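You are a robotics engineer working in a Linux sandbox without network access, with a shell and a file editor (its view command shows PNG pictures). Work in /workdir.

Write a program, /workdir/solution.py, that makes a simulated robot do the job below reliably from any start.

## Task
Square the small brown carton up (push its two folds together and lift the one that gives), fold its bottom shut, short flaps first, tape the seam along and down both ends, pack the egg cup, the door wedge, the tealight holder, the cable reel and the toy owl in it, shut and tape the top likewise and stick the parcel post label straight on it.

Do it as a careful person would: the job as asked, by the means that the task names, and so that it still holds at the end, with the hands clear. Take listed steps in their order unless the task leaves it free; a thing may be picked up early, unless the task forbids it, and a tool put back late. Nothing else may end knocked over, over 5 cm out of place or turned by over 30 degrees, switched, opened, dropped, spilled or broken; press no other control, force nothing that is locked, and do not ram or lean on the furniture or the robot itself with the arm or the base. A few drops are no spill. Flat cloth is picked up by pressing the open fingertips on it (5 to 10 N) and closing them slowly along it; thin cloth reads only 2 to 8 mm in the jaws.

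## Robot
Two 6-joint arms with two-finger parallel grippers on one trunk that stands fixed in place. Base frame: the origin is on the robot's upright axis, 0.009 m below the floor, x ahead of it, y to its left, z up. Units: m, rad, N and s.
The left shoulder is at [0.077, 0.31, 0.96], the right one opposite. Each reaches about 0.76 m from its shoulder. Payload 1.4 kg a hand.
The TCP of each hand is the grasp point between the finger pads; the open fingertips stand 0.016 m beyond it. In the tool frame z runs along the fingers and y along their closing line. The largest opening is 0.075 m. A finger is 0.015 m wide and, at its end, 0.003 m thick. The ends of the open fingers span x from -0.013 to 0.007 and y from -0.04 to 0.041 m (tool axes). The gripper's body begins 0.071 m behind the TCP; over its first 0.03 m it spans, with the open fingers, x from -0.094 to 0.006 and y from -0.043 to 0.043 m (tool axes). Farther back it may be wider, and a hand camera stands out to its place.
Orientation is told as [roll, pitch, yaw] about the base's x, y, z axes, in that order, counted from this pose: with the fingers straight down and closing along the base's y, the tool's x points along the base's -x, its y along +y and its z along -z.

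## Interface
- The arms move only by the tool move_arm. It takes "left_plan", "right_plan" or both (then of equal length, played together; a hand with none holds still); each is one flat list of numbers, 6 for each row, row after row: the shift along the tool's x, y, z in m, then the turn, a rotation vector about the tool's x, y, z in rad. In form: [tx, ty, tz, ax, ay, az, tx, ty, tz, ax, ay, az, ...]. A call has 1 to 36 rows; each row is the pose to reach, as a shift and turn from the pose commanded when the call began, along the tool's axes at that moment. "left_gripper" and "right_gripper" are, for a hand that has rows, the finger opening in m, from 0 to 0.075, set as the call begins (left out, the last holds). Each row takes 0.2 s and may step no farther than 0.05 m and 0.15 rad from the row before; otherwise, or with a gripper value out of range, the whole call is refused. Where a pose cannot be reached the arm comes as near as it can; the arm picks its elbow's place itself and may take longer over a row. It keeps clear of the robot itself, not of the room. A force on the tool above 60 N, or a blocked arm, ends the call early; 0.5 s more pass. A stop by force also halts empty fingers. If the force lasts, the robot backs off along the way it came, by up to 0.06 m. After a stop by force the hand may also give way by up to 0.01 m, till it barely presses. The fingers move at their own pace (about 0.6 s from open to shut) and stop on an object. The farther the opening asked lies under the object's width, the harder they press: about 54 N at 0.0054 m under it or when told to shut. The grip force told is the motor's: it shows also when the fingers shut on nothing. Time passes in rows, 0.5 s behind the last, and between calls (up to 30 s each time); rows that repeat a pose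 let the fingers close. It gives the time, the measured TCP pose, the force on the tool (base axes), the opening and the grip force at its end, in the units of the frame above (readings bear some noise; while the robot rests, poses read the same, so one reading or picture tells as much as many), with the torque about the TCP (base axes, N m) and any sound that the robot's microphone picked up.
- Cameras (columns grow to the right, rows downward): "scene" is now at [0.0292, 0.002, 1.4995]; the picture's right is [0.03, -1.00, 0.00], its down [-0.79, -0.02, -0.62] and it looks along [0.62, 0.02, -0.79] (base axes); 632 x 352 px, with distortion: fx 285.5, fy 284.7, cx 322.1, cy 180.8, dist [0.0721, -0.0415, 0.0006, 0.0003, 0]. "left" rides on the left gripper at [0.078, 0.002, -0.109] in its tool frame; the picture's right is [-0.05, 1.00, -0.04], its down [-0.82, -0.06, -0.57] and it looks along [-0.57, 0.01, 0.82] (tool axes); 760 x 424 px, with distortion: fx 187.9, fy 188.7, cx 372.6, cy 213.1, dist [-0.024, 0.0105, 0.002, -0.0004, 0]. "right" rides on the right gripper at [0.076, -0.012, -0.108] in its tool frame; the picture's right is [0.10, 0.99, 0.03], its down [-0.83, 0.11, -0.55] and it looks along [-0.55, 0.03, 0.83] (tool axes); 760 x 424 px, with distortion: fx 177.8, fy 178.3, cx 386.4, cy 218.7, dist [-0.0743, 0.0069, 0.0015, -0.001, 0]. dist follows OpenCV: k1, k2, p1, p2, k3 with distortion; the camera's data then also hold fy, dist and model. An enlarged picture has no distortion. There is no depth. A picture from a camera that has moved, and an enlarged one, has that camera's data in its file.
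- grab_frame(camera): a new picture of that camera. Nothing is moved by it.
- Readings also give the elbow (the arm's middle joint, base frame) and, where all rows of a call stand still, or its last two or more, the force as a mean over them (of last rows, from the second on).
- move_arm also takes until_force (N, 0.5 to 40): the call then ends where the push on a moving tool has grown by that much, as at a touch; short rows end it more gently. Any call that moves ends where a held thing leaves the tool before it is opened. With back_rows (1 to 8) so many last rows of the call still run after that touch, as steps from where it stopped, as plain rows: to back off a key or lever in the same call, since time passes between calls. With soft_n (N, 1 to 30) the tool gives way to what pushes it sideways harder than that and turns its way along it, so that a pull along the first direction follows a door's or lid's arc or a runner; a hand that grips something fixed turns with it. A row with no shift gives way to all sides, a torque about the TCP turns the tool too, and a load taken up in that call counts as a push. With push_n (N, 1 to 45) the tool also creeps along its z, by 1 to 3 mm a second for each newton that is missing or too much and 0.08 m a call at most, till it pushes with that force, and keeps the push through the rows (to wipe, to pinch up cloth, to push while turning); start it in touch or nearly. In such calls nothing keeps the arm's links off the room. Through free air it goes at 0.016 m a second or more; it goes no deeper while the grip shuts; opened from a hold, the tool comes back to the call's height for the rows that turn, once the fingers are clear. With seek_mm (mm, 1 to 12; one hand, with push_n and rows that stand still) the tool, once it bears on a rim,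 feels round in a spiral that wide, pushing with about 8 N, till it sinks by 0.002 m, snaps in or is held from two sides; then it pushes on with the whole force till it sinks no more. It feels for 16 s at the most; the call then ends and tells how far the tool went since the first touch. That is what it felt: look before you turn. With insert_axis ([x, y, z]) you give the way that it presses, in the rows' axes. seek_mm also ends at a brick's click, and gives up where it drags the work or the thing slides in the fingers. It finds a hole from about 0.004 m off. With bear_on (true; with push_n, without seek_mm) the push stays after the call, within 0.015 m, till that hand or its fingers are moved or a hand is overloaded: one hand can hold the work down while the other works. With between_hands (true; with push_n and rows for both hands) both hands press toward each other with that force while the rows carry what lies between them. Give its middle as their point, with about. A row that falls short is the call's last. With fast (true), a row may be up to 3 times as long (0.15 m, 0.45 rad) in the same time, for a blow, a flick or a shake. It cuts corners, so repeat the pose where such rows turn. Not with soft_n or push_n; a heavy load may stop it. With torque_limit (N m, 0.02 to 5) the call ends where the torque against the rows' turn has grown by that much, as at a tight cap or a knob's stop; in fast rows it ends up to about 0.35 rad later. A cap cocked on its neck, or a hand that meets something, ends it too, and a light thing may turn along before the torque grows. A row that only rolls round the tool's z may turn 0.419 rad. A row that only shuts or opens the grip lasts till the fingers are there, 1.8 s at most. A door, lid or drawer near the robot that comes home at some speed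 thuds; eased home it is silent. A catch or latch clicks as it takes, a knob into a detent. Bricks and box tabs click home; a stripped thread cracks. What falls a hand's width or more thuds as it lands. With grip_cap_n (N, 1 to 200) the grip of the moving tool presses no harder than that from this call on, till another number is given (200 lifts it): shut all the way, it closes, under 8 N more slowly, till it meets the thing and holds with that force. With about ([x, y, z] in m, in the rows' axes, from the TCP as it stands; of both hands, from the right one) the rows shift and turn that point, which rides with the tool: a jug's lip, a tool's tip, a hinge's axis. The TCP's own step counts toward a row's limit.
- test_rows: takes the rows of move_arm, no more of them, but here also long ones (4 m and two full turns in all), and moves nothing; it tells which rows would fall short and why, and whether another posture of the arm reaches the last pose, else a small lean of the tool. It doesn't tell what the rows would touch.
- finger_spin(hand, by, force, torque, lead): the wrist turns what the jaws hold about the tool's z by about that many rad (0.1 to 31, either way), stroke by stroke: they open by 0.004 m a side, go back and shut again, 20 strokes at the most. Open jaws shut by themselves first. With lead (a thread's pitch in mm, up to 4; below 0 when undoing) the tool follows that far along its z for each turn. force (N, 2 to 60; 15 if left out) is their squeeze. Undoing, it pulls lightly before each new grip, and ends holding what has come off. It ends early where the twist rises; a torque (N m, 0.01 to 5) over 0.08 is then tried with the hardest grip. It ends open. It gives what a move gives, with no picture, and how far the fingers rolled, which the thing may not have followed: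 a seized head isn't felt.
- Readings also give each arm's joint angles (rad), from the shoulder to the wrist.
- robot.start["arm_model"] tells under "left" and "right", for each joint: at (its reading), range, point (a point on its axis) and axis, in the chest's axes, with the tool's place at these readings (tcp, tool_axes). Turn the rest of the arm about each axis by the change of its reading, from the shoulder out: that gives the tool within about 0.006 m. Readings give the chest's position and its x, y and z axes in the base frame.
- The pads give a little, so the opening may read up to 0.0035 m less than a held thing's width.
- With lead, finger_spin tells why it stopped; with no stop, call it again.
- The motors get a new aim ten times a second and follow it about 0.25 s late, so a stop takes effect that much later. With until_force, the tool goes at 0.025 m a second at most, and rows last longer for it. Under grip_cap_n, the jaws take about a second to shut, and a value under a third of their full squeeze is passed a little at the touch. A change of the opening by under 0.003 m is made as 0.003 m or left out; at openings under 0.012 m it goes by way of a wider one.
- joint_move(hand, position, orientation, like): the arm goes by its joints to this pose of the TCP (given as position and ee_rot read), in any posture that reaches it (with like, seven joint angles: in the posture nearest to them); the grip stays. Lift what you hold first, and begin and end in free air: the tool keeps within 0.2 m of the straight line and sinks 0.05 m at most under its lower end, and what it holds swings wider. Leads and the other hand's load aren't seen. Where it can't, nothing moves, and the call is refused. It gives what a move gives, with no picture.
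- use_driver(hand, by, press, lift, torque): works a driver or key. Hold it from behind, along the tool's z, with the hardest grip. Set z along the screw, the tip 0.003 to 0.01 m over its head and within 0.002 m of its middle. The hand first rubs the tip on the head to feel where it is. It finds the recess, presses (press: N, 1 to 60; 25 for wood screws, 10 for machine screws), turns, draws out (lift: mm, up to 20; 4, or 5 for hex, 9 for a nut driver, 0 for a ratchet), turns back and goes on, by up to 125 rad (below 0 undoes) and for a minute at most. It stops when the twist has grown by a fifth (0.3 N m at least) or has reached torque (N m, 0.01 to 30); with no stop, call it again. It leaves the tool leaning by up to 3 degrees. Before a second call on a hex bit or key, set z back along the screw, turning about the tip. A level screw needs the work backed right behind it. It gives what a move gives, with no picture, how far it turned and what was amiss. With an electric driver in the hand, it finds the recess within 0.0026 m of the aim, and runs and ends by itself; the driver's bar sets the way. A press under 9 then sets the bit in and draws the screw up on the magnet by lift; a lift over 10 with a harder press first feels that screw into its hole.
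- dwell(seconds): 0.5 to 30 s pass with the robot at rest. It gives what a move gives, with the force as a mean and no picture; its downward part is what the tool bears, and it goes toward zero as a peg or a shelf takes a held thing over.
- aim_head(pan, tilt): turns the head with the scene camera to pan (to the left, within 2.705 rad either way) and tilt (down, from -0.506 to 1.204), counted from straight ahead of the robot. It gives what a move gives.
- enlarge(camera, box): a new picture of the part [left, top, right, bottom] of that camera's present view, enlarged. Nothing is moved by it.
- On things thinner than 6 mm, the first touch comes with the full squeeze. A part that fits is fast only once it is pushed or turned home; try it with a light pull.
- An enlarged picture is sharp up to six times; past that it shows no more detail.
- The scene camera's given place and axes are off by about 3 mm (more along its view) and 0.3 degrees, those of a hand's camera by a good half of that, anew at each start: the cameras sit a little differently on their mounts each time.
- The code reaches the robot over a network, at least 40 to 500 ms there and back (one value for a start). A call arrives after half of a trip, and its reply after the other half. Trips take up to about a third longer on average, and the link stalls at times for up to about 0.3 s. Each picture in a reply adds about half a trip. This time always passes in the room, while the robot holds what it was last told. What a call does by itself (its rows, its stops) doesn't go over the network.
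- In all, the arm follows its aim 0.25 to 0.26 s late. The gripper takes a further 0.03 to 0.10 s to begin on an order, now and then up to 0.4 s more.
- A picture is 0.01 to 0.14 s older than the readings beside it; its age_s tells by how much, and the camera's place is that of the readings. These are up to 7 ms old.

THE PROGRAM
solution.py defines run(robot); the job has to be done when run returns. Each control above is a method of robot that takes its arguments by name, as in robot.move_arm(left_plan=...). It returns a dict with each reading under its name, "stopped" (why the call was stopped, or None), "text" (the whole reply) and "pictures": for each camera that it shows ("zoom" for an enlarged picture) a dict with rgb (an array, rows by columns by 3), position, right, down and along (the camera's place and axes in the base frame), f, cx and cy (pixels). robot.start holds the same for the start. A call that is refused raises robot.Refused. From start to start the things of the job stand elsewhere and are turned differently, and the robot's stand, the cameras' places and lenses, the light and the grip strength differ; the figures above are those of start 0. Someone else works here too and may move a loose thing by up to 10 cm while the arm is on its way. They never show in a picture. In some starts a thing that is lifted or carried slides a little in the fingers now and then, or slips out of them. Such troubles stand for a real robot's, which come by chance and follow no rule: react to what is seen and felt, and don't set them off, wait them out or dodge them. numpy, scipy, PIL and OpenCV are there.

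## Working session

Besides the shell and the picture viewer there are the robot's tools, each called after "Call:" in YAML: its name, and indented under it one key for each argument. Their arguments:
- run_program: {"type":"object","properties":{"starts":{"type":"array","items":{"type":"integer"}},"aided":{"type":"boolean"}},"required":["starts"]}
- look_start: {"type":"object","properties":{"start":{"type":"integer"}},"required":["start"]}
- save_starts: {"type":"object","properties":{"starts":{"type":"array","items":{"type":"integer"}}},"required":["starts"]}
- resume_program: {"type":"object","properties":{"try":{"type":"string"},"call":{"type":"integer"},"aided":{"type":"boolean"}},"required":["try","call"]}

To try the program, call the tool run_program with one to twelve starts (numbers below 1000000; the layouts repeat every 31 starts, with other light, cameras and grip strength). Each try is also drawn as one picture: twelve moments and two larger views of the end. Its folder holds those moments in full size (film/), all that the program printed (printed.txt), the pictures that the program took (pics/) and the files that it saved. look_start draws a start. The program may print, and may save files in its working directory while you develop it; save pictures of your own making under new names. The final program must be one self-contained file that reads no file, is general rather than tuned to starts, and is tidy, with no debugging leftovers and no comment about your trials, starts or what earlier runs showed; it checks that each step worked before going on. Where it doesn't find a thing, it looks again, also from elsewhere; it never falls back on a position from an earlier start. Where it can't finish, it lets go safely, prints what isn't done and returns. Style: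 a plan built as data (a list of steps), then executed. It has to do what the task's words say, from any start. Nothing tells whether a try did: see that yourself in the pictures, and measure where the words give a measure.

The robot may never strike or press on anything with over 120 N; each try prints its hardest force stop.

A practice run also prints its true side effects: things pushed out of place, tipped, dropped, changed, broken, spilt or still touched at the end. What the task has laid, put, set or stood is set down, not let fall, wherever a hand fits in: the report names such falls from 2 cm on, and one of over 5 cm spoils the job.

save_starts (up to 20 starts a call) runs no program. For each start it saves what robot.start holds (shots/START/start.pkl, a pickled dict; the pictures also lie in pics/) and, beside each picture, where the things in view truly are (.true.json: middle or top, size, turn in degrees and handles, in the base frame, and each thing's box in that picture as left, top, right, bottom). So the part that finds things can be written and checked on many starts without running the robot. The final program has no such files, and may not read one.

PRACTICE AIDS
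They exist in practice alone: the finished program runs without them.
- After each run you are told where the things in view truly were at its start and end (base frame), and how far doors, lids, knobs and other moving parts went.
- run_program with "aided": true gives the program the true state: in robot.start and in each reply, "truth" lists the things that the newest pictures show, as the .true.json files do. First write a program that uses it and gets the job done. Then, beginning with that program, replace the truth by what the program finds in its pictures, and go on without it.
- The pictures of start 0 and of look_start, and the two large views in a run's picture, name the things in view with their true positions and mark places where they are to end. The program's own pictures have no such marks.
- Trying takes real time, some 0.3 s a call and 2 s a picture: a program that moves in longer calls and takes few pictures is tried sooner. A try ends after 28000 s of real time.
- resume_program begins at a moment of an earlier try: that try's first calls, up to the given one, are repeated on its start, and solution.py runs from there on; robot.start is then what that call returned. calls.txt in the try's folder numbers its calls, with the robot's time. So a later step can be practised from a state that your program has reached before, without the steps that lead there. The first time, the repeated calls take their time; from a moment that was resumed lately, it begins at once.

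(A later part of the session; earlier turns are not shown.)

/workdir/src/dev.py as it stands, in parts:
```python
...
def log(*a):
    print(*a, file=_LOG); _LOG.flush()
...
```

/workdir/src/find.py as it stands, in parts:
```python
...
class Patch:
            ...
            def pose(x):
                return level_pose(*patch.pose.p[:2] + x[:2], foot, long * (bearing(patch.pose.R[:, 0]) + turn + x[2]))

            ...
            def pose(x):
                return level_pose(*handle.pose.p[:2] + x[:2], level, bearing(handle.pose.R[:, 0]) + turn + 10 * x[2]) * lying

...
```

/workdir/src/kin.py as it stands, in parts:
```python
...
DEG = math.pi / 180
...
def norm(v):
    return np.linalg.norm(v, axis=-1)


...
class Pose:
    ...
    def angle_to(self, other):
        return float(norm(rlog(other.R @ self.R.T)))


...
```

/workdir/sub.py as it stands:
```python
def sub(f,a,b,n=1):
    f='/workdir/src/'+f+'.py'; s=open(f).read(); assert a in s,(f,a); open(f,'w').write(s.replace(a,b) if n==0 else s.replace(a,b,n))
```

```bash
cd /workdir && python3 - <<'E'
import glob,re,collections
c=collections.defaultdict(list)
for d in sorted(glob.glob('runs/067_start*')):
    L=open(d+'/log.txt').read()
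    for part in L.split('===== ')[1:]:
        name=part.split('\n')[0][:34]
        for m in re.findall(r'(\w+ \w+(?: arm)?) leant on something, up to (\d+)',part):
            c[(re.sub(r'\s*[\d.]+.*','',name),m[0])].append('%s:%s'%(d.split('start')[1],m[1]))
for k,v in c.items(): print(k,' '.join(v)[:150])
E
cat src/rig.py
```

```text
('pack the tealight holder attempt', 'right forearm') 0:5 0:6 0:6 0:7 0:6 0:6 10:7 10:7 10:7 11:8 11:7 11:7 12:9 12:8 12:8 14:10 14:10 14:5 16:7 16:6 16:6 3:8 3:8 3:8 4:7 4:8 4:8
('pack the cable reel attempt', 'right forearm') 11:6 11:6 11:5 12:8 12:9 12:8 14:4 14:5 14:4 16:7 16:7 16:7 16:7 16:6 16:7 16:6 3:8 3:8 3:7 4:5 4:5 4:5 9:5
('pack the door wedge attempt', 'right forearm') 12:4
('turn the carton end for end attemp', 'right forearm') 12:11 16:7
('pack the egg cup attempt', 'right forearm') 14:4 14:4 16:5 3:5 6:5
from kin import *  # LOCAL

# ---------------------------------------------------------------- the robot


class View:
    """A picture with its camera."""

    def __init__(self, d):
        self.rgb = np.ascontiguousarray(d['rgb']).astype(np.uint8)
        u, _, vt = np.linalg.svd(np.column_stack([d['right'], d['down'], d['along']]))
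        self.pose = Pose(d['position'], u @ vt)
        self.K = np.array([[d['f'], 0, d['cx'] - 0.5], [0, d.get('fy', d['f']), d['cy'] - 0.5], [0, 0, 1.0]])
        self.dist = np.array(d.get('dist', np.zeros(5)), float)
        self.h, self.w = self.rgb.shape[:2]

    def project(self, points, pose=None):
        c = (pose or self.pose).local(points)
        z = np.maximum(c[..., 2], 1e-4)
        x, y = c[..., 0] / z, c[..., 1] / z
        k1, k2, p1, p2, k3 = self.dist
        r2 = np.minimum(x * x + y * y, 6.0)
        g = 1 + r2 * (k1 + r2 * (k2 + r2 * k3))
        xd = x * g + 2 * p1 * x * y + p2 * (r2 + 2 * x * x)
        yd = y * g + p1 * (r2 + 2 * y * y) + 2 * p2 * x * y
        return np.stack([self.K[0, 0] * xd + self.K[0, 2], self.K[1, 1] * yd + self.K[1, 2]], -1)

    def shows(self, points, rim=4):
        uv = self.project(points)
        return (self.pose.local(points)[..., 2] > 0.02) & np.all((uv > rim) & (uv < [self.w - rim, self.h - rim]), -1)

    def rays(self, pixels):
        pixels = np.asarray(pixels, float)
        n = cv2.undistortPointsIter(pixels.reshape(-1, 1, 2), self.K, self.dist, None, None,
                                    (cv2.TERM_CRITERIA_COUNT, 30, 0)).reshape(-1, 2)
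        return (np.c_[n, np.ones(len(n))] @ self.pose.R.T).reshape(pixels.shape[:-1] + (3,))

    def on_level(self, pixels, z):
        d = self.rays(pixels)
        return self.pose.p + d * ((z - self.pose.p[2]) / d[..., 2])[..., None]


class Aim(Pose):
    """A pose of the tool, with the force that it is to exert at a point given in its own axes."""

    def __init__(self, pose, force=None, point=None):
        super().__init__(pose.p, pose.R)
        self.force = np.array(getattr(pose, 'force', (0, 0, 0)) if force is None else force, float)
        self.point = np.array(getattr(pose, 'point', (0, 0, 0.013)) if point is None else point, float)

    def toward(self, other, share):
        return Aim(super().toward(other, share), self.force + share * (other.force - self.force), other.point)


PARK = {'left': Pose([0.10, 0.52, 1.0], from_rpy([0, 0, 1.3])), 'right': Pose([0.10, -0.52, 1.0], from_rpy([0, 0, -1.3]))}


class Rig:
    """The robot's controls, in true poses of the base frame."""

    def __init__(self, robot):
        self.robot = robot
        self.now = robot.start
        self.arm = {h: Arm(h) for h in HANDS}
        self.offset = {h: np.zeros(6) for h in HANDS}
        self.lens = {h: Pose(np.zeros(3)) for h in HANDS}
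        self.payload = {h: (0.0, np.zeros(3)) for h in HANDS}
        self.held = {h: None for h in HANDS}
        self.berth, self.whim, self.random = 0.025, 0.0, np.random.default_rng(0)
        self.obstacles = {'stand': [Box(Pose([0.045, 0, 0.6]), (0.115, 0.41, 0.295)),
                                    Box(Pose([-0.04, 0, 1.2]), (0.05, 0.05, 0.4))]}
        self.sent = {h: self.reading(h) for h in HANDS}
        self.aim = {h: Aim(self.pose(h)) for h in HANDS}
        self.camera = {h: View(self.now['pictures'][h]) for h in HANDS}
        for hand, view in self.camera.items():
            view.mount = self.reading(hand).inv() * view.pose

    def reading(self, hand):
        return Pose(self.now[hand + '_position'], from_rpy(self.now[hand + '_ee_rot']))

    def read_joints(self, hand):
        return self.arm[hand].joints(self.now[hand + '_joint angles'])

    def joints(self, hand):
        return self.read_joints(hand) + self.offset[hand]

    def pose(self, hand):
        return self.arm[hand].forward(self.joints(hand))

    def width(self, hand):
        return self.now[hand + '_gripper_width']

    def force(self, hand):
        """What the tool exerts at its aim's point, reckoned from how far the soft joints have given way."""
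        arm, q, (weight, middle) = self.arm[hand], self.joints(hand), self.payload[hand]
        sent = arm.inverse([self.sent[hand].moved(arm.shift)])[0][0] + self.offset[hand]
        torques = (sent - q) * arm.STIFFNESS - arm.torques(q, weight * UP, middle)
        levers = np.column_stack([arm.torques(q, way, self.aim[hand].point) for way in np.eye(3)])
        return np.linalg.lstsq(levers / arm.FRICTION[:, None], torques / arm.FRICTION, rcond=None)[0]

    def call(self, name, **arguments):
        try:
            reply = getattr(self.robot, name)(**arguments)
        except self.robot.Refused as refusal:
            raise Failed('%s was refused: %s' % (name, refusal)) from None
        if 'left_position' in reply:
            self.now = reply
        return reply

    def look(self, camera, box=None):
        """A new picture, or an enlarged part of it."""
        if box is None:
            view = View(self.call('grab_frame', camera=camera)['pictures'][camera])
        else:
            view = View(self.call('enlarge', camera=camera, box=[int(round(b)) for b in box])['pictures']['zoom'])
        if camera in HANDS:
            view.mount = self.reading(camera).inv() * view.pose
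            view.pose = self.pose(camera) * self.lens[camera] * view.mount
        view.arms = tuple(np.concatenate(part) for part in zip(*(self.balls(h) for h in HANDS)))
        return view

    def balls(self, hand, q=None, opening=None):
        return self.arm[hand].balls(self.joints(hand) if q is None else q,
                                    self.width(hand) if opening is None else opening, self.held[hand])

    def room(self, hand, q, opening=None, ignore=()):
        """For each of these postures, how far the arm stays from the obstacles, the other arm and itself."""
        middles, radii = self.balls(hand, q, opening)
        boxes = [box for name, boxes in self.obstacles.items() if name not in ignore for box in boxes]
        things = np.delete(np.min([box.distance(middles) for box in boxes], 0) - radii, Arm.SHOULDER, 1)
        own = norm(middles[:, Arm.OUTRIGGERS, None] - middles[:, None, Arm.UPPER]) - radii[Arm.OUTRIGGERS, None] - radii[Arm.UPPER]
        room = np.minimum(things.min(1), own.min((1, 2)) + 0.02)
        return room if 'arm' in ignore else np.minimum(room, self.apart((middles, radii), self.balls(OTHER[hand])))

    def apart(self, mine, theirs):
        """The gap between the arms' balls, less the berth that the robot insists on round its links."""
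        a, b = (np.r_[radii[:18] - 0.01, radii[18:-9], radii[-9:] + self.berth] for _, radii in (mine, theirs))
        return ((norm(mine[0][:, :, None] - theirs[0]) - b).min(-1) - a).min(-1)

    def route(self, hand, start, goal, opening=None, margin=0.02):
        """Postures that lead from start to goal clear of everything: two random trees, then short cuts."""
        ends = np.array([start, goal])
        at_ends = np.minimum(self.room(hand, ends, opening) - 0.002, margin)
        weights = vec(1, 1, 1, 0.6, 0.6, 0.4)

        def line(a, b):
            return np.linspace(a, b, 2 + int(np.abs((b - a) * weights).sum() / 0.06))

        def clear(a, b):
            q = line(a, b)
            need = (at_ends + 0.04 * norm((q[:, None] - ends) * weights)).min(1)
            return np.all(self.room(hand, q, opening) >= np.minimum(need, margin))

        random = self.random
        low, high = np.maximum(Arm.LOW + [0, .3, .5, .1, .1, .1], ends.min(0) - 0.9), np.minimum(Arm.HIGH - .1, ends.max(0) + 0.9)
        trees, way = ([[start]], [[goal]]), [start, goal] if clear(start, goal) else None
        for attempt in range(0 if way else 1500):
            mine, theirs = trees if attempt % 2 else trees[::-1]
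            target = low + (high - low) * random.random(6)
            branch = min(mine, key=lambda b: norm((b[-1] - target) * weights))
            new = branch[-1] + (target - branch[-1]) * min(1, random.uniform(0.1, 0.6) / norm((target - branch[-1]) * weights))
            if clear(branch[-1], new):
                mine.append(branch + [new])
                facing = min(theirs, key=lambda b: norm((b[-1] - new) * weights))
                if clear(new, facing[-1]):
                    way = (mine[-1] + facing[::-1])[::1 if attempt % 2 else -1]
                    break
        if way is None:
            raise NoWay('the %s arm finds no free way' % hand)
        for _ in range(40 if len(way) > 2 else 0):
            i, j = sorted(random.choice(len(way) - 1, 2, replace=False))
            a, b = (way[k] + random.random() * (way[k + 1] - way[k]) for k in (i, j))
            if clear(a, b):
                way[i + 1:j + 1] = [a, b]
        return np.vstack([np.linspace(a, b, 2 + int(np.abs(b - a).max() / 0.1))[1:] for a, b in zip(way, way[1:])])

    def travel(self, hand, goal, opening=None):
        """Goes through free air to a pose, and sets the fingers on the way."""
        arm = self.arm[hand]
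        goal = arm.reachable(goal)
        q = arm.inverse([self.aim[hand], goal])[0]
        way = self.route(hand, q[0], q[1], max(self.width(hand), opening or 0))
        path = [arm.forward(posture) for posture in way[:-1]] + [goal]
        self.move({hand: path}, None if opening is None else {hand: opening}, step=0.048, turn=0.14, rest=1)

    def commands(self, hand, aims):
        """The poses to send so that the soft joints come to rest at these aims."""
        arm = self.arm[hand]
        q = arm.inverse(aims)[0]
        weight, middle = self.payload[hand]
        torques = arm.torques(q, np.array([a.force for a in aims]), np.array([a.point for a in aims]))
        torques += arm.torques(q, weight * UP, middle)
        q = q - self.offset[hand] + torques / arm.STIFFNESS
        q = np.clip(q, arm.LOW + [.01, .01, .3, .01, .01, .01], arm.HIGH - 0.01)
        return [Pose(p - arm.shift, R) for p, R in zip(*arm.chain(q)[:2])]

    def jump(self, hand, pose):
        """Goes to a pose by the joints; this also tells exactly what the arm was last sent."""
        sent = self.commands(hand, [Aim(pose)])[0]
        self.call('joint_move', hand=hand, position=sent.p.tolist(), orientation=to_rpy(sent.R).tolist())
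        self.sent[hand], self.aim[hand] = sent, Aim(pose)

    def move(self, paths, grips=None, step=0.03, turn=0.12, rest=0, **options):
        """Plays the hands' lists of aims together."""
        paths = {h: [Aim(a) for a in (p if isinstance(p, list) else [p])] for h, p in paths.items()}
        rows = {h: [] for h in paths}
        last = {h: self.aim[h] for h in paths}
        for i in range(max(len(p) for p in paths.values())):
            goal = {h: p[min(i, len(p) - 1)] for h, p in paths.items()}
            for h, part in self.divide(last, goal, step, turn).items():
                rows[h] += part
            last = goal
        for h, aims in rows.items():
            for i in np.flatnonzero(self.arm[h].inverse(aims)[1] < 0):
                aims[i] = Aim(self.arm[h].reachable(aims[i]), aims[i].force, aims[i].point)
            last[h], rows[h] = aims[-1], self.commands(h, aims)
        sends = {h: [self.sent[h]] for h in paths}
        for goal in zip(*rows.values()):
            for h, part in self.divide({h: sends[h][-1] for h in paths}, dict(zip(rows, goal)), 0.048, 0.14).items():
                sends[h] += part
        sends = {h: s[1:] + s[-1:] * rest for h, s in sends.items()}
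        for first in range(0, len(sends[h]), 36):
            arguments = dict(options)
            for h in paths:
                steps = [self.sent[h].inv() * s for s in sends[h][first:first + 36]]
                arguments[h + '_plan'] = [float(v) for s in steps for v in (*s.p, *rlog(s.R))]
                if grips and h in grips and first == 0:
                    arguments[h + '_gripper'] = float(grips[h])
            reply = self.call('move_arm', **arguments)
            stopped = reply['stopped'] or ('out of reach' if 'out of reach' in reply['text'] else None)
            self.berth += 0.01 * ('would meet' in reply['text'] and 'body' not in reply['text'])
            for h in paths:
                self.sent[h] = self.reading(h) if stopped else sends[h][first:first + 36][-1]
                self.aim[h] = Aim(self.pose(h)) if stopped else last[h]
            if stopped:
                raise Failed('the move was stopped: %s' % stopped)

    @staticmethod
    def divide(starts, goals, step, turn):
        """Equally many rows for each hand, none longer than this step and turn."""
        n = max(max(norm(goals[h].p - starts[h].p) / step, starts[h].angle_to(goals[h]) / turn,
                    norm(Aim(goals[h]).force - Aim(starts[h]).force) / 2.5) for h in goals)
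        n = max(1, math.ceil(n - 1e-6))
        return {h: [starts[h].toward(goals[h], (k + 1) / n) for k in range(n)] for h in goals}

    def true_up(self, hand):
        """Makes up for what the joints' friction has left the tool short of its aim."""
        aim = self.aim[hand]
        self.move({hand: Aim(aim.moved(np.clip(aim.p - self.pose(hand).p, -0.012, 0.012)), aim.force, aim.point)}, rest=1)
        self.aim[hand] = aim

    def grip(self, hand, width, rows=4, **options):
        self.move({hand: [self.aim[hand]] * rows}, {hand: width}, **options)

    def wait(self, seconds):
        calls = math.ceil(seconds / 30)
        for _ in range(calls):
            self.call('dwell', seconds=max(0.5, seconds / calls))

    def park(self, *hands):
        for hand in hands or [h for h in HANDS if self.held[h] is None]:
            if norm(self.aim[hand].p - PARK[hand].p) > 0.02:
                self.travel(hand, PARK[hand])
```

```bash
cd /workdir && cat src/see.py
```

```text
from rig import *  # LOCAL

# ---------------------------------------------------------------- the carton and how it is seen

LEFT_END, RIGHT_END, NEAR, FAR = range(4)


class Carton:
    """The carton about its middle: x along it, z through its open ends. Flaps: [lower, upper][-x, +x, -y, +y]."""
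    LENGTH, WIDTH, HEIGHT, FLAP, BOARD = 0.22, 0.15, 0.101, 0.0757, 0.0035

    def __init__(self, pose, corner=2 * DEG, flaps=None):
        self.pose, self.corner = pose, corner
        self.flaps = np.zeros((2, 4)) if flaps is None else np.array(flaps, float)

    def wall(self, side):
        """A wall's middle, with y pointing inward."""
        along = vec(self.LENGTH / 2, 0, 0)
        across = self.WIDTH / 2 * vec(-math.cos(self.corner), math.sin(self.corner), 0)
        middle, span = ((-along, -across), (along, across), (-across, along), (across, -along))[side]
        R = rot(UP, bearing(span))
        return self.pose * Pose(middle - self.BOARD / 2 * R[:, 1], R)

    def panels(self):
        """Each wall, followed by its lower flap and its upper flap."""
        boxes = []
        for side in range(4):
            wall = self.wall(side)
            span, rim = (self.WIDTH / 2, self.HEIGHT / 2 - self.BOARD) if side < 2 else (self.LENGTH / 2, self.HEIGHT / 2)
            boxes.append(Box(wall, (span, self.BOARD / 2, rim)))
            for end, angle in zip((-1, 1), self.flaps[:, side]):
                flap = wall * Pose(end * rim * UP, rot(AHEAD, -end * angle)) * Pose(end * self.FLAP / 2 * UP)
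                boxes.append(Box(flap, (span - 0.003, self.BOARD / 2, self.FLAP / 2)))
        return boxes

    def at(self, pose):
        return Carton(pose, self.corner, self.flaps)

    def folded(self, angles):
        """The same with some upper flaps at other angles, given in degrees for each side."""
        carton = self.at(self.pose)
        for side, angle in angles.items():
            carton.flaps[1, side] = angle * DEG
        return carton

    def resting(self, level):
        lowest = min(box.pose.p[2] - np.abs(box.pose.R[2]) @ box.half for box in self.panels())
        return self.at(self.pose.moved((level - lowest) * UP))

    def renamed(self):
        """The same standing carton, told with z up and x to the robot's right."""
        R, corner, flaps = self.pose.R, self.corner, self.flaps
        if R[2, 2] < -0.5:
            R, corner, flaps = R * [1, -1, -1], math.pi - corner, flaps[::-1, [0, 1, 3, 2]]
        if R[1, 0] > 0:
            R, flaps = R * [-1, -1, 1], flaps[:, [1, 0, 3, 2]]
        return Carton(Pose(self.pose.p, R), corner, flaps)

    def on_wall(self, side, force, height=0.0, along=0.0):
        """A point on a wall's outside, and a push on it."""
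        wall = self.wall(side)
        return wall.at(along, -self.BOARD / 2, height), force * wall.R[:, 1]

    def on_flap(self, side, force, radius=0.058, along=0.0):
        """A point on an upper flap's outside, and a push on it."""
        flap = self.panels()[3 * side + 2].pose
        return flap.at(along, -self.BOARD / 2, radius - self.FLAP / 2), force * flap.R[:, 1]

    def lid(self):
        """The middle of the shut upper end."""
        return Pose(self.pose.p + (self.HEIGHT + self.BOARD) / 2 * UP, rot(UP, bearing(self.pose.R[:, 0])))


def ray_depths(eye, rays, boxes):
    """How far along each ray it meets the first of these boxes."""
    nearest = np.full(len(rays), np.inf)
    for box in boxes:
        start, d = box.pose.local(eye), rays @ box.pose.R + 1e-12
        a, b = (-box.half - start) / d, (box.half - start) / d
        enter, leave = np.minimum(a, b).max(1), np.maximum(a, b).min(1)
        nearest = np.where((enter < leave) & (enter > 0), np.minimum(nearest, enter), nearest)
    return nearest


def hidden(view, points):
    """Which points the robot's arms hide in this picture."""
    middles, radii = view.arms
    d, m = points - view.pose.p, middles - view.pose.p
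    along = unit(d) @ m.T
    return ((norm(m) ** 2 - along ** 2 < (radii + 0.004) ** 2) & (along > 0) & (along < norm(d)[:, None])
            & (norm(m) > radii + 0.04)).any(1)


def sample(image, pixels):
    pixels = np.asarray(pixels, np.float32)
    flat = pixels.reshape(len(pixels), -1, 2)
    values = cv2.remap(image, flat[..., 0], flat[..., 1], cv2.INTER_LINEAR, borderMode=cv2.BORDER_REPLICATE)
    return values.reshape(pixels.shape[:-1] + image.shape[2:])


def table_colour(view, level):
    points = np.array([(x, y, level) for x in np.arange(0.36, 0.9, 0.015) for y in np.arange(-0.8, 0.4, 0.015)])
    points = points[view.shows(points) & ~hidden(view, points)]
    for colours in (sample(view.rgb, view.project(points)) if len(points) else view.rgb[0, :1], view.rgb[::8, ::8].reshape(-1, 3)):
        colours = colours + 1.0
        paleness = colours.min(1) / colours.max(1)
        if (paleness > 0.65).sum() > 30:
            break
    colours = colours[paleness >= min(0.75, np.percentile(paleness, 90))]
    tint = colours[:, 0] / colours[:, 2]
    return np.median(colours[np.abs(tint - np.sort(tint)[len(tint) // 3]) < 0.08], 0)


def warmth(view, level):
    """A picture that is bright on cardboard and about zero on the table and all that is grey."""
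    if not hasattr(view, 'warm'):
        grey = table_colour(view, level)
        rgb = cv2.GaussianBlur(view.rgb.astype(np.float32), (0, 0), 0.7)
        view.warm = rgb[..., 0] - np.float32(grey[0] / grey[2]) * rgb[..., 2]
    return view.warm


def outline(view, boxes, spacing=0.008):
    """Points of the boxes' silhouette: each one's box, its place on that box and the outward way in the picture."""
    owners, places, tangents, outward = [], [], [], []
    for k, box in enumerate(boxes):
        eye = box.pose.local(view.pose.p)
        for axis, si, sj in itertools.product((0, 2), (-1, 1), (-1, 1)):
            i, j = (axis + 1) % 3, (axis + 2) % 3
            if (si * eye[i] > box.half[i]) != (sj * eye[j] > box.half[j]):
                n = max(2, int(2 * box.half[axis] / spacing))
                edge = np.zeros((n, 3))
                edge[:, axis], edge[:, i], edge[:, j] = (np.arange(n) * 2 + 1) / n - 1, si, sj
                owners += [k] * n
                places.append(edge * box.half)
                tangents += [box.pose.R[:, axis]] * n
                outward += [si * box.pose.R[:, i] + sj * box.pose.R[:, j]] * n
    owners, places = np.array(owners), np.vstack(places)
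    points = on_boxes(boxes, owners, places)
    pixels = view.project(points)
    normals = unit(view.project(points + 1e-4 * np.array(tangents)) - pixels) @ [[0, 1], [-1, 0]]
    normals *= np.sign(((view.project(points + 1e-4 * np.array(outward)) - pixels) * normals).sum(1))[:, None]
    keep = view.shows(points) & ~hidden(view, points)
    for gap in (0.3, 2, 5):
        keep &= np.isinf(ray_depths(view.pose.p, view.rays(pixels + gap * normals), boxes))
    return owners[keep], places[keep], normals[keep]


def on_boxes(boxes, owners, places):
    R, p = np.array([b.pose.R for b in boxes]), np.array([b.pose.p for b in boxes])
    return np.einsum('nij,nj->ni', R[owners], places) + p[owners]


def match_outline(view, image, boxes, reach):
    """Seeks, within this many pixels of the silhouette, where the picture falls off to the background."""
    owners, places, normals = outline(view, boxes)
    if not len(owners):
        return owners, places, normals, normals, 0
    pixels = view.project(on_boxes(boxes, owners, places))
    half = int(np.clip(reach / 4, 2, 6))
    steps = np.arange(-int(reach) - half - 1, int(reach) + half + 2)
    profiles = sample(image, pixels[:, None] + steps[:, None] * normals[:, None])
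    level = max(np.percentile(profiles[:, :half], 60), 8.0)
    profiles = np.clip(profiles / level, -0.15, 1.4)
    kernel = np.r_[np.ones(half), 0, -np.ones(half)].astype(np.float32) / half
    fall = cv2.filter2D(profiles, -1, kernel[None])[:, half:-half]
    steps = steps[half:-half]
    best = (fall * (1 - 0.4 * (steps / reach) ** 2))[:, 1:-1].argmax(1) + 1
    a, b, c = (fall[np.arange(len(fall)), best + k] for k in (-1, 0, 1))
    shift = steps[best] + np.clip((c - a) / (2 * (b - np.minimum(a, c)) + 1e-6), -0.5, 0.5)
    good = (b > 0.3) & (b >= a) & (b >= c)
    return owners[good], places[good], normals[good], (pixels + shift[:, None] * normals)[good], len(good)


def misfit(view, boxes, match):
    owners, places, normals, pixels, _ = match
    return ((view.project(on_boxes(boxes, owners, places)) - pixels) * normals).sum(1)


def fit_outline(views, level, model, spreads, reaches):
    """Varies model(x), which gives boxes and may set the views' poses, till it fits the pictures' cardboard.

    Gives x and the share of the silhouette that fits. Reaches are in rad."""
    x = np.zeros(len(spreads))
    for reach in reaches:
        boxes = model(x * spreads)
        matches = [match_outline(v, warmth(v, level), boxes, max(3.0, reach * v.K[0, 0])) for v in views]

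        def residuals(x):
            boxes = model(x * spreads)
            return np.concatenate([misfit(v, boxes, m) / v.K[0, 0] for v, m in zip(views, matches)]) / (reach / 6)

        for _ in range(3):
            r = residuals(x)
            J = np.column_stack([(residuals(x + 1e-3 * e) - r) / 1e-3 for e in np.eye(len(x))])
            dx = np.zeros(len(x))
            for _ in range(4):
                w = 0.25 / (1 + (r + J @ dx) ** 2)
                dx = -np.linalg.solve(J.T @ (w[:, None] * J) + np.eye(len(x)), J.T @ (w * r) + x)
            x = x + dx
    return x * spreads, (np.abs(residuals(x)) < 2).sum() / max(1, sum(m[-1] for m in matches))
```

```bash
cd /workdir && grep -n '^def \|^class \|^[A-Z_]* = ' src/find.py && sed -n '/^def card_votes/,/^def see_level/p' src/find.py
```

```text
10:def shades(view, level):
18:def coloured(view, level, colour):
23:def white(view, level):
28:def opened(mask, size, operation=cv2.MORPH_OPEN):
33:def bridged(mask, size):
37:def millimetre(view, level):
42:class Patch:
53:def outlines(mask):
57:def patches(view, mask, height, least, most=1.0):
62:def fit_hulls(view, seen, model, spreads):
81:def ring(radius, z, count=24):
85:def level_pose(x, y, z, yaw):
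89:def trace(view, image, points):
94:def see_table(view, level):
110:def silhouette(view, boxes, shrink):
118:def uncovered(view, level, shrink):
124:def card_votes(view, level, others, shrink):
132:def search_carton(view, level, votes, shrink, carton, turns):
145:def fit_carton(view, level, carton):
158:def see_carton(view, level, others, shapes):
178:def flat_carton(x, y, level, yaw):
183:def see_level(view, carton, level):
193:def turned_part(*rings):
198:ITEMS = {'egg cup': (YELLOW, turned_part((.02, 0), (.023, .042))),
205:def see_item(view, level, name, floor):
225:AXLE = vec(0.127, 0.0265, 0)
226:HUB = AXLE + ring(0.0357, 0.028)
227:GUN_BALLS = np.array([[x, 0, 0, .021] for x in (-.045, -.015, .015, .05)] +
233:GUN_PARTS = [(-2, 1, np.c_[vec((.055, -.02), (.055, .036), (.16, .036), (.24, -.035), (.16, -.027)), np.full(5, -0.027)]),
240:GUN_GAINS = vec((0, 0, 0, 0, 0), (0, 0, -.5, 0, -.5), (0, -1.5, 1.5, -1.5, -1.5), (0, -1, -1, .5, 1))
243:GUN_SIDES = [Pose(height * UP, rot(LEFT, -rise * DEG) @ rot(AHEAD, roll * DEG))
247:def gun_boxes(gun):
252:def painted_gun(view, gun):
261:def gun_tally(view, level):
268:def climb(gain, start):
274:def see_gun(view, level, table, last, least):
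297:def see_grasp(close, far, level, hand, grasp):
319:LABEL_HULL = np.vstack([ring(0.006, 0) + corner for corner in Box(Pose(np.zeros(3)), (0.051, 0.032, 0)).corners()[::2]])
322:def paper(view, level, height, least, most):
329:def see_label(view, level, height, ahead, others=()):
346:def see_leaflet(view, level):
361:def see_tray(view, level, middle):
374:def taped(view, level, lid, points):
382:def see_ribbon(view, level, roller):
def card_votes(view, level, others, shrink):
    """A small picture: 1 on cardboard, -1 on the table and 0 where the arms, these boxes or bright things are."""
    size = (view.w // shrink, view.h // shrink)
    votes = np.where(coloured(view, level, CARD), 1, (coloured(view, level, ANY_COLOUR) | white(view, level)) - 1)
    votes = cv2.resize(votes[:size[1] * shrink].astype(np.float32), size, interpolation=cv2.INTER_AREA)
    return votes * uncovered(view, level, shrink) * (1 - silhouette(view, others, shrink))


def search_carton(view, level, votes, shrink, carton, turns):
    """Slides the carton's silhouette over the picture at each turn; gives the carton that covers most cardboard."""
    found, rim = [], len(votes) // 2
    for turn in turns:
        pose = carton.pose.turned(UP, turn * DEG)
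        for _ in range(2):
            scores = cv2.matchTemplate(np.pad(votes, rim, constant_values=-0.2), silhouette(view, carton.at(pose).panels(), shrink), cv2.TM_CCORR)
            _, score, _, shift = cv2.minMaxLoc(scores)
            pose = Pose(view.on_level(view.project(pose.p) + shrink * (vec(*shift) - rim), pose.p[2]), pose.R)
        found.append((score * (1 - abs(turn) / 3000), turn, pose))
    return carton.at(max(found)[2])


def fit_carton(view, level, carton):
    """The carton near this one that fits the picture best, and the share of its silhouette that fits."""
    def model(x):
        rise = abs(carton.pose.R[2, 1]) * Carton.WIDTH / 2 * (math.sin(carton.corner + x[5]) - math.sin(carton.corner))
        pose = Pose(carton.pose.p + vec(*x[:2], rise), rotv(x[2:5]) @ carton.pose.R)
        return Carton(pose, carton.corner + x[5], carton.flaps + x[6:].reshape(2, 4))

    loose = np.r_[1.5, np.abs(carton.flaps.ravel() - 90 * DEG) > 0.1] * (carton.corner > 5 * DEG)
    x, share = fit_outline([view], level, lambda x: model(x).panels(), np.r_[.02, .02, .01, .01, .15, 0.1 * loose + 0.001],
                           (0.07, 0.04, 0.02, 0.01, 0.005))
    return model(x), share


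def see_carton(view, level, others, shapes):
    """The carton in whichever of these shapes fits best; the first is tried where it is before all are sought."""
    votes = card_votes(view, level, others, 4)

    def fitted(shape):
        carton, share = fit_carton(view, level, shape)
        inside = silhouette(view, carton.panels(), 4)
        around = cv2.dilate(inside, np.ones((15, 15))) - inside
        wrong = (inside * (votes < -0.6)).sum() + (around * opened(votes > 0.6, 5)).sum()
        cover = 1 - wrong / max(1, (inside * (votes != 0)).sum())
        log('carton', carton.pose.p, 'yaw %.1f corner %.1f' % (bearing(carton.pose.R[:, 0]) / DEG, carton.corner / DEG), np.round(carton.flaps / DEG).ravel(), 'share %.2f cover %.2f' % (share, cover), 'off', np.round((carton.pose.p - shapes[0].pose.p) * 1000))  # DEV
        return min(share / 0.35, (cover + 0.15 * share - 0.76) / 0.2), carton

    best = fitted(shapes[0])
    if best[0] < 1.25:
        sought = [fitted(search_carton(view, level, votes, 4, shape, range(-90, 90, 10))) for shape in shapes]
        best = max([best] + sought, key=lambda fit: fit[0])
    return best[1] if best[0] > 1 else None


def flat_carton(x, y, level, yaw):
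    along = heading(yaw)
    return Carton(Pose([x, y, level + 0.0061], np.column_stack([along, -UP, np.cross(UP, along)])))


def see_level(view, carton, level):
```

```bash
cd /workdir && cat > tmp/e.py <<'E'
from sub import sub
sub('pack', """# Where each thing goes on the carton's floor, the tilt at which the hand fits in with it there,
# and how high over its foot the fingertips can still hold it, which keeps them off the tray's rim.
SLOTS = {'egg cup': (0.005, -0.008, 0, 0.014), 'door wedge': (0.053, 0.034, 30, 0.013), 'tealight holder': (-0.056, -0.034, 32, 0.008),
         'cable reel': (0.058, -0.032, 32, 0.012), 'toy owl': (-0.04, 0.038, 22, 0.011)}""",
"""# Where each thing goes on the carton's floor; the tilt along the carton at which the hand fits in with it there;
# how high over its foot the fingertips can still hold it; the lean across the carton that keeps the wrist off the far flap.
SLOTS = {'egg cup': (0.005, -0.008, 0, 0.014, 5), 'door wedge': (0.053, 0.034, 30, 0.013, 9),
         'tealight holder': (-0.056, -0.031, 32, 0.008, -3), 'cable reel': (0.058, -0.031, 32, 0.012, -3),
         'toy owl': (-0.04, 0.038, 22, 0.011, 10)}""")
sub('pack', "x, y, tilt, _ = SLOTS[name]", "x, y, tilt, _, lean = SLOTS[name]")
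sub('pack', "4.5 * y))", "lean * DEG))")
sub('bench', "        if seen and (norm(seen.pose.p - pose.p) > 0.012 or seen.pose.angle_to(pose) > 7 * DEG):",
 "        if seen and max(norm(seen.pose.p - pose.p), 0.1 * seen.pose.angle_to(pose)) > 0.012 + 0.006 * self.attempt:")
E
PYTHONPATH=. python3 tmp/e.py; cat src/handle.py
```

```text
from bench import *  # LOCAL

# ---------------------------------------------------------------- moving the carton

ACROSS = -90 * DEG
PINCHES = [(slant, side) for slant in range(-50, 51, 10) for side in (1, -1) if slant * side <= 20]


def bring(rig, goals, openings=None):
    """Takes the hands to these poses, one after the other; a hand that is in the way makes room and comes second."""
    def go(hand):
        rig.travel(hand, goals[hand], openings[hand] if openings else 0.0)

    first, *second = goals
    q = rig.arm[first].inverse([goals[first]])[0]
    if second and rig.room(first, q)[0] < min(0.03, rig.room(first, q, None, ['arm'])[0]):
        rig.park(*second)
    go(first)
    for hand in second:
        try:
            go(hand)
        except NoWay:
            rig.park(first)
            go(hand)
            go(first)


def take_hold(bench, ways):
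    """Comes to the first touch of each hand."""
    bring(bench.rig, {h: eased(way[0], 0.022) for h, way in ways.items()})
    bench.confirm_carton()
    bench.rig.move({h: [eased(way[0]), way[0]] for h, way in ways.items()}, step=0.012, turn=0.09, rest=1)


def let_off(rig, ways, gap=0.025):
    rig.move({h: [eased(way[-1]), eased(way[-1], gap)] for h, way in ways.items()}, step=0.012)


def shove(bench, spot, turn, repeats=0, stagger=0.0):
    """Slides and turns the standing carton between a fingertip on each of two walls; a repeat presses harder and aims farther."""
    rig, carton = bench.rig, bench.carton
    shift, turn = np.r_[spot[:2] - carton.pose.p[:2], 0], turn + repeats * np.clip(turn / 2, -0.08, 0.08)
    shares = np.linspace(0, 1, 2 + int(max(abs(turn) / (18 * DEG), norm(shift) / 0.06)))
    cartons = [carton.at(carton.pose.turned(UP, s * turn).moved(s * shift)) for s in shares]
    halfway = carton.at(carton.pose.turned(UP, turn / 2))
    left = min(range(4), key=lambda side: halfway.on_wall(side, 1)[1][1])
    touches = {h: [Touch(*c.on_wall(side, 5 + 0.6 * repeats, 0.025, stagger)) for c in cartons] for h, side in zip(HANDS, (left, left ^ 1))}
    ways = steer(rig, touches, [c.panels() for c in cartons])
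    take_hold(bench, ways)
    bench.expect(cartons[-1])
    rig.move(ways, step=0.012, turn=0.09, rest=2)
    let_off(rig, ways)
    bench.find_carton()


def lead(rig, hand, way, opening, squeeze):
    """Of these poses, the first leads to a pinch and the last two away from it; the thing is led along the others."""
    rig.move({hand: way[1]}, step=0.015, rest=1)
    rig.grip(hand, 0, 6, grip_cap_n=squeeze)
    try:
        rig.move({hand: way[2:-2]}, step=0.012, turn=0.08, rest=2)
    finally:
        rig.grip(hand, opening)
    rig.move({hand: way[-2]}, step=0.008, rest=2)
    rig.move({hand: way[-1]}, step=0.015)
    rig.park()


def lead_by_flap(bench, options, poses, result, scenes=None):
    """One hand leads the carton by a flap, along the poses(*option) that suit it best."""
    rig = bench.rig
    picks = {h: choose(rig, h, options, poses, 0.003, scenes, ('carton', 'arm')) for h in HANDS}
    hand = min(picks, key=lambda h: picks[h][1])
    way = poses(*picks[hand][0])
    log('choose lead', hand, np.round(picks[hand][0], 3).tolist(), '%.2f' % picks[hand][1])  # DEV
    rig.park(OTHER[hand])
    rig.travel(hand, way[0], 0.05)
    bench.confirm_carton()
    bench.expect(result, bench.carton)
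    lead(rig, hand, way, 0.05, 25)
    bench.find_carton()


def draw(bench, spot, turn):
    """Slides and turns the carton by a flap; as long as both its ends are open, a squeeze would flatten it again."""
    carton = bench.carton
    goal = carton.at(carton.pose.turned(UP, turn).moved(np.r_[spot[:2] - carton.pose.p[:2], 0]))

    def poses(flap, slant, side):
        along = carton.wall(flap).R[:, 0]
        start = Pose(carton.on_flap(flap, 0)[0], axes(leaning(along, slant * DEG), side * along))
        end = goal.pose * carton.pose.inv() * start
        return [start.moved(0.055 * UP), start, end, end, end.moved(0.055 * UP)]

    lead_by_flap(bench, {(flap, slant, side): abs(slant) / 100 + 5 * abs(carton.flaps[1, flap])
                         for flap in range(4) for slant, side in PINCHES}, poses, goal)


def set_carton(bench, spot, yaw=ACROSS, slack=0.02):
    """Brings the carton to this spot and turn by the shorter way."""
    for repeats in range(5):
        pose = bench.carton.pose
        turn = wrap(yaw - bearing(pose.R[:, 0]), math.pi)
        if norm(spot[:2] - pose.p[:2]) < slack and abs(turn) < 5.5 * slack:
            return
        if bench.carton.flaps.max() > 70 * DEG:
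            shove(bench, spot, turn, repeats)
        else:
            draw(bench, spot, turn)
        slack *= 1.2
    raise Failed('the carton does not stay where it is put')


def half_turn(bench):
    """Turns the carton till its taped end, passing on the robot's side, is on the left."""
    bench.find_carton()
    for count in range(6):
        lid = bench.carton.lid()
        end = max((1, -1), key=lambda end: taped(bench.view, bench.level, lid, np.outer((.05, .065, .08, .095), end * AHEAD)).sum())
        to_go = (bearing(end * lid.R[:, 0]) / DEG - 30) % 360 - 60
        if to_go < 60:
            return set_carton(bench, bench.spot)
        shove(bench, bench.spot, ((132 if to_go > 150 else 42) - to_go) * DEG, max(0, count - 1))
        bench.rig.park()
        bench.find_carton()
    raise Failed('the carton does not turn')


def lay_over(bench, spot):
    """Lifts the standing carton by a fingertip on each end wall, near the robot's side; its weight and their twist lay it over."""
    rig, carton = bench.rig, bench.carton
    axis, pivot = heading(bearing(carton.pose.R[:, 0])), vec(0, -0.052, -0.003)
    poses = []
    for share, angle, rise in ((0, 0, 0), (0.2, 12, 0.035), (0.5, 45, 0.07), (0.8, 80, 0.08), (0.9, 90, 0.04), (1, 90, 0.004)):
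        turned = carton.pose.turned(axis, -angle * DEG, carton.pose.at(pivot))
        poses.append(turned.moved(np.r_[share * (spot[:2] - carton.pose.at(pivot)[:2]), rise]))
    touches = {hand: [Touch(pose.at(pivot - side * (Carton.LENGTH / 2 + Carton.BOARD) * AHEAD), 8.5 * side * axis, twist=-side * pose.angle_to(before))
                      for before, pose in zip(poses[:1] + poses, poses)] for hand, side in zip(HANDS, (1, -1))}
    ways = steer(rig, touches, [carton.at(pose).panels() for pose in poses])
    take_hold(bench, ways)
    bench.expect(carton.at(poses[-1]).resting(bench.level), carton)
    for k in range(1, len(poses)):
        rig.move({h: ways[h][k] for h in HANDS}, step=0.008, turn=0.08, rest=1)
        state(bench, (k, [np.round((rig.pose(h).p - rig.aim[h].p) * 1000) for h in HANDS]))  # DEV
    let_off(rig, ways)
    rig.park()
    bench.find_carton()


def stand_up(bench, spot):
    """Pinches the lying carton's upper flap on the robot's side and raises that end till the carton stands."""
    carton = bench.carton
    axis = heading(bearing(carton.pose.R[:, 0]))
    ahead = np.cross(UP, axis)
    pinch = carton.pose.local(carton.pose.p - 0.108 * ahead + (Carton.WIDTH + Carton.BOARD) / 2 * UP)
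    shift = np.r_[vec(max(spot[0] - 0.02, 0.385), spot[1]) - carton.pose.p[:2], 0]

    def raised(angle, lift=0.0):
        pose = carton.pose.turned(axis, -angle * DEG).moved(min(1, angle / 55) * shift - 0.06 * math.sin(2 * angle * DEG) * ahead)
        return carton.at(pose).resting(bench.level + lift)

    stages = {angle: raised(angle, 0.012 * (0 < angle < 90)).pose for angle in (0, 12, 25, 32, 39, 45, 60, 65, 70, 80, 90)}

    def poses(first, last, slant, side):
        def pinching(angle, pitch):
            along = rot(axis, -pitch * DEG) @ ahead
            return Pose(stages[angle].at(pinch), axes(math.cos(slant * DEG) * along + math.sin(slant * DEG) * axis, side * axis))

        start, end = pinching(0, first), pinching(90, last).moved(0.02 * ahead)
        return [start.moved(-0.047 * ahead + first * 5e-4 * (ahead + UP)), start, pinching(first, first), pinching(45, 45), pinching(last, last),
                pinching(last, last).moved(-0.012 * UP), end, end.moved(0.05 * UP)]

    lead_by_flap(bench, {(first, last, slant, side): (first / 48) ** 2 + (90 - last) / 100 + abs(slant) / 200
                         for first in (12, 25, 32, 39) for last in (60, 65, 70, 80) for slant, side in PINCHES}, poses, raised(90))
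    require(abs(bench.carton.pose.R[2, 2]) > 0.9, 'the carton does not stand')


def stand_bottom_up(bench):
    if abs(bench.carton.pose.R[2, 2]) < 0.9:
        stand_up(bench, bench.spot)


def turn_over(bench):
    if bench.carton.pose.R[2, 2] > 0.9 and bench.carton.flaps[1, FAR] > 45 * DEG:
        set_carton(bench, bench.spot, ACROSS, 0.03)
        lay_over(bench, vec(max(0.44, bench.spot[0]), bench.spot[1] - 0.06))
    if abs(bench.carton.pose.R[2, 2]) < 0.9:
        stand_up(bench, bench.packing_spot)
    if bench.carton.flaps[1, FAR] > 45 * DEG:
        raise Failed('the carton has not turned over')
```

```bash
cd /workdir && ./lg 067_start1 230 | awk '/===== turn the carton over/{f=1} f' | grep -v '^gun\|^item' | head -70
```

```text
===== turn the carton over attempt 0 call 331 t 1149.0 cpu 58
steer 3.4 l 0,0,0,0,0,0 r 1,1,1,1,1,1
carton [0.452 -0.211 0.870] yaw -82.3 corner 91.7 [0 -2 7 1 90 90 90 90] share 0.61 cover 0.98 off [0 0 0]
>> (1, [([1, -1, -5]), ([-4, 3, -3])]) [0.1 -6.3 0.4] [-1.4 7.1 1.9] [0.536, -0.215, 0.867] 97.0 78
>> (2, [([-1, 2, -12]), ([-3, 6, 0])]) [0.9 -8.4 0.4] [-1.8 6.4 0.9] [0.529, -0.223, 0.842] 100.0 54
>> (3, [([-6, -10, 12]), ([-5, 24, 4])]) [0.4 -1.8 0.1] [-0.2 -0.8 0.1] [0.502, -0.204, 0.74] 145.0 0
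>> (4, [([-6, -11, 15]), ([-7, 25, 5])]) [0.5 -2 0.6] [-0.2 -0.3 -0.3] [0.502, -0.204, 0.74] 145.0 0
>> (5, [([1, -14, 49]), ([-9, 28, 2])]) [0.4 -2.9 -3 ] [-1.6 -0.7 0.2] [0.502, -0.206, 0.74] 145.0 0
carton [0.440 -0.274 0.822] yaw -89.6 corner 91.5 [0 0 7 3 90 90 90 90] share 0.15 cover 0.00 off [-3 0 0]
carton [0.630 -0.067 0.822] yaw -27.4 corner 80.7 [-2 -1 7 4 90 90 90 90] share 0.37 cover 0.97 off [187 207 0]
carton [0.598 -0.098 0.870] yaw -30.3 corner 87.0 [2 0 -2 -6 90 90 90 90] share 0.53 cover 0.98 off [156 176 48]
 true [52 67 53] 152.0 90
XXXXX the carton has not turned over call 344
>> [-0.1 0.4 3.3] [-0.4 0.2 -1.2] [0.547, -0.165, 0.811] 152.0 90
carton [0.597 -0.098 0.870] yaw -30.1 corner 86.7 [3 0 -2 -6 90 90 90 90] share 0.58 cover 0.97 off [-1 0 0]
 true [51 67 53] 152.0 90
===== turn the carton over attempt 1 call 346 t 1190.8 cpu 61
steer 10.5 l 1,1,0,1,1 r 65,22,2,1,1
carton [0.597 -0.098 0.870] yaw -30.2 corner 87.6 [4 0 -2 -6 90 90 90 90] share 0.62 cover 0.98 off [-1 0 0]
carton [0.400 -0.187 0.870] yaw -89.7 corner 80.6 [-2 0 -5 -6 90 90 90 90] share 0.19 cover 0.14 off [-34 28 0]
carton [0.557 -0.129 0.870] yaw -30.3 corner 97.5 [1 0 -2 -6 90 90 90 90] share 0.46 cover 0.90 off [122 85 0]
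 true [36 53 75] 150.0 79
steer 2.7 l 1,0,0,0,1 r 9,3,2,2,1
carton [0.557 -0.129 0.870] yaw -30.2 corner 98.3 [0 0 -2 -6 90 90 90 90] share 0.41 cover 0.91 off [1 0 0]
carton [0.557 -0.129 0.870] yaw -30.2 corner 98.3 [0 0 -2 -6 90 90 90 90] share 0.41 cover 0.91 off [1 0 0]
carton [0.444 -0.205 0.870] yaw -89.0 corner 89.6 [-1 -6 -1 -6 90 90 90 90] share 0.74 cover 0.96 off [10 9 0]
 true [79 4 73] 91.0 90
steer 4.0 l 1,0,1,0,1,2 r 1,2,2,2,1,1
carton [0.444 -0.205 0.870] yaw -88.9 corner 89.8 [-1 -7 -1 -6 90 90 90 90] share 0.74 cover 0.96 off [0 0 0]
>> (1, [([-8, -6, -5]), ([-9, 19, 6])]) [-0.6 -3.2 0.7] [-0.2 3 1.1] [0.363, -0.208, 0.803] 88.0 90
>> (2, [([-11, -14, 12]), ([-9, 27, 11])]) [-0.2 -0.5 0.2] [-0.4 -0.8 0.4] [0.364, -0.22, 0.817] 88.0 90
>> (3, [([-13, -13, 17]), ([-4, 24, 7])]) [0.3 -1.8 -0.8] [-1.5 -0.8 0.1] [0.368, -0.223, 0.825] 86.0 91
>> (4, [([-14, -15, 21]), ([-5, 24, 19])]) [0.4 -1.2 -0.2] [0.9 0 -2 ] [0.377, -0.259, 0.806] 91.0 90
>> (5, [([-18, -19, 46]), ([-4, 23, 55])]) [2.5 -3.8 -3.7] [6.5 1.8 -10.8] [0.375, -0.264, 0.807] 93.0 91
carton [0.441 -0.261 0.831] yaw -89.8 corner 80.7 [-1 -7 -1 -4 90 90 90 90] share 0.22 cover 0.50 off [-2 14 0]
carton [0.529 -0.272 0.831] yaw -107.3 corner 88.7 [3 1 -1 4 90 90 90 90] share 0.79 cover 0.92 off [87 3 0]
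carton [0.490 -0.263 0.870] yaw -107.2 corner 90.7 [0 -2 0 -6 90 90 90 90] share 0.76 cover 0.93 off [48 12 39]
 true [74 -23 73] 72.0 90
XXXXX the carton has not turned over call 374
>> [-0.5 0.1 -0.1] [-0.4 0.1 -0.6] [0.417, -0.239, 0.791] 72.0 90
carton [0.491 -0.263 0.870] yaw -107.2 corner 90.5 [0 -2 0 -6 90 90 90 90] share 0.76 cover 0.93 off [1 0 0]
 true [75 -24 73] 72.0 90
===== turn the carton over attempt 2 call 376 t 1281.5 cpu 68
steer 0.8 l 0,1,0 r 2,1,1
carton [0.491 -0.263 0.870] yaw -107.3 corner 90.6 [0 -2 0 -6 90 90 90 90] share 0.75 cover 0.94 off [0 0 0]
carton [0.484 -0.221 0.870] yaw -113.1 corner 83.4 [-6 2 -2 -6 90 90 90 90] share 0.53 cover 0.94 off [49 -7 0]
 true [74 -27 73] 66.0 90
steer 0.7 l 1,0,0 r 1,1,1
carton [0.479 -0.231 0.870] yaw -113.1 corner 91.3 [-5 4 -1 -6 90 90 90 90] share 0.64 cover 0.96 off [-5 -10 0]
carton [0.432 -0.207 0.870] yaw -90.5 corner 87.4 [-3 1 -1 -6 90 90 90 90] share 0.62 cover 0.97 off [-2 8 0]
 true [78 -2 73] 89.0 90
steer 4.5 l 1,1,1,1,1,2 r 2,1,1,2,3,1
carton [0.432 -0.206 0.870] yaw -90.6 corner 88.3 [-2 -2 -1 -6 90 90 90 90] share 0.64 cover 0.96 off [0 0 0]
>> (1, [([-10, -9, 0]), ([-8, 21, 8])]) [-0.7 -2.6 0.3] [-0.2 1.1 1.5] [0.351, -0.207, 0.804] 86.0 90
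>> (2, [([-14, -16, 17]), ([-7, 26, 8])]) [-0.6 0.2 0.5] [-0.6 -0.7 0.5] [0.351, -0.217, 0.813] 85.0 90
>> (3, [([-18, -18, 20]), ([-7, 27, 2])]) [0.4 0.2 -0.4] [-0.9 -0.8 0.6] [0.354, -0.222, 0.823] 84.0 91
>> (4, [([-18, -16, 19]), ([-7, 28, 17])]) [0.7 -1 0.6] [0.5 -0.6 -1.1] [0.364, -0.259, 0.8] 87.0 90
>> (5, [([-21, -18, 28]), ([-11, 34, 52])]) [1.9 -2.8 -1.7] [7.3 1.1 -11.7] [0.366, -0.253, 0.791] 87.0 90
carton [0.443 -0.271 0.830] yaw -89.7 corner 90.5 [-3 1 -1 -6 90 90 90 90] share 0.28 cover 0.57 off [0 4 0]
carton [0.512 -0.286 0.830] yaw -105.6 corner 87.5 [2 2 -1 3 90 90 90 90] share 0.70 cover 0.91 off [69 -11 0]
carton [0.473 -0.275 0.870] yaw -105.5 corner 88.4 [-2 -1 0 -6 90 90 90 90] share 0.71 cover 0.91 off [31 -1 39]
 true [75 -21 73] 74.0 90
XXXXX the carton has not turned over call 404
>> [-0.7 0 2.3] [-0.6 0.3 -0.7] [0.399, -0.254, 0.791] 74.0 90
carton [0.473 -0.275 0.870] yaw -105.5 corner 88.5 [-2 -1 -1 -6 90 90 90 90] share 0.70 cover 0.91 off [0 0 0]
 true [75 -21 73] 74.0 90
===== turn the carton over attempt 3 call 406 t 1360.5 cpu 73
steer 1.0 l 0,0,0 r 1,1,2
carton [0.474 -0.275 0.870] yaw -105.4 corner 88.3 [-1 -1 -1 -6 90 90 90 90] share 0.71 cover 0.93 off [1 1 0]
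carton [0.454 -0.206 0.870] yaw -95.2 corner 88.2 [-2 -1 -1 -6 90 90 90 90] share 0.70 cover 0.96 off [19 9 0]
```

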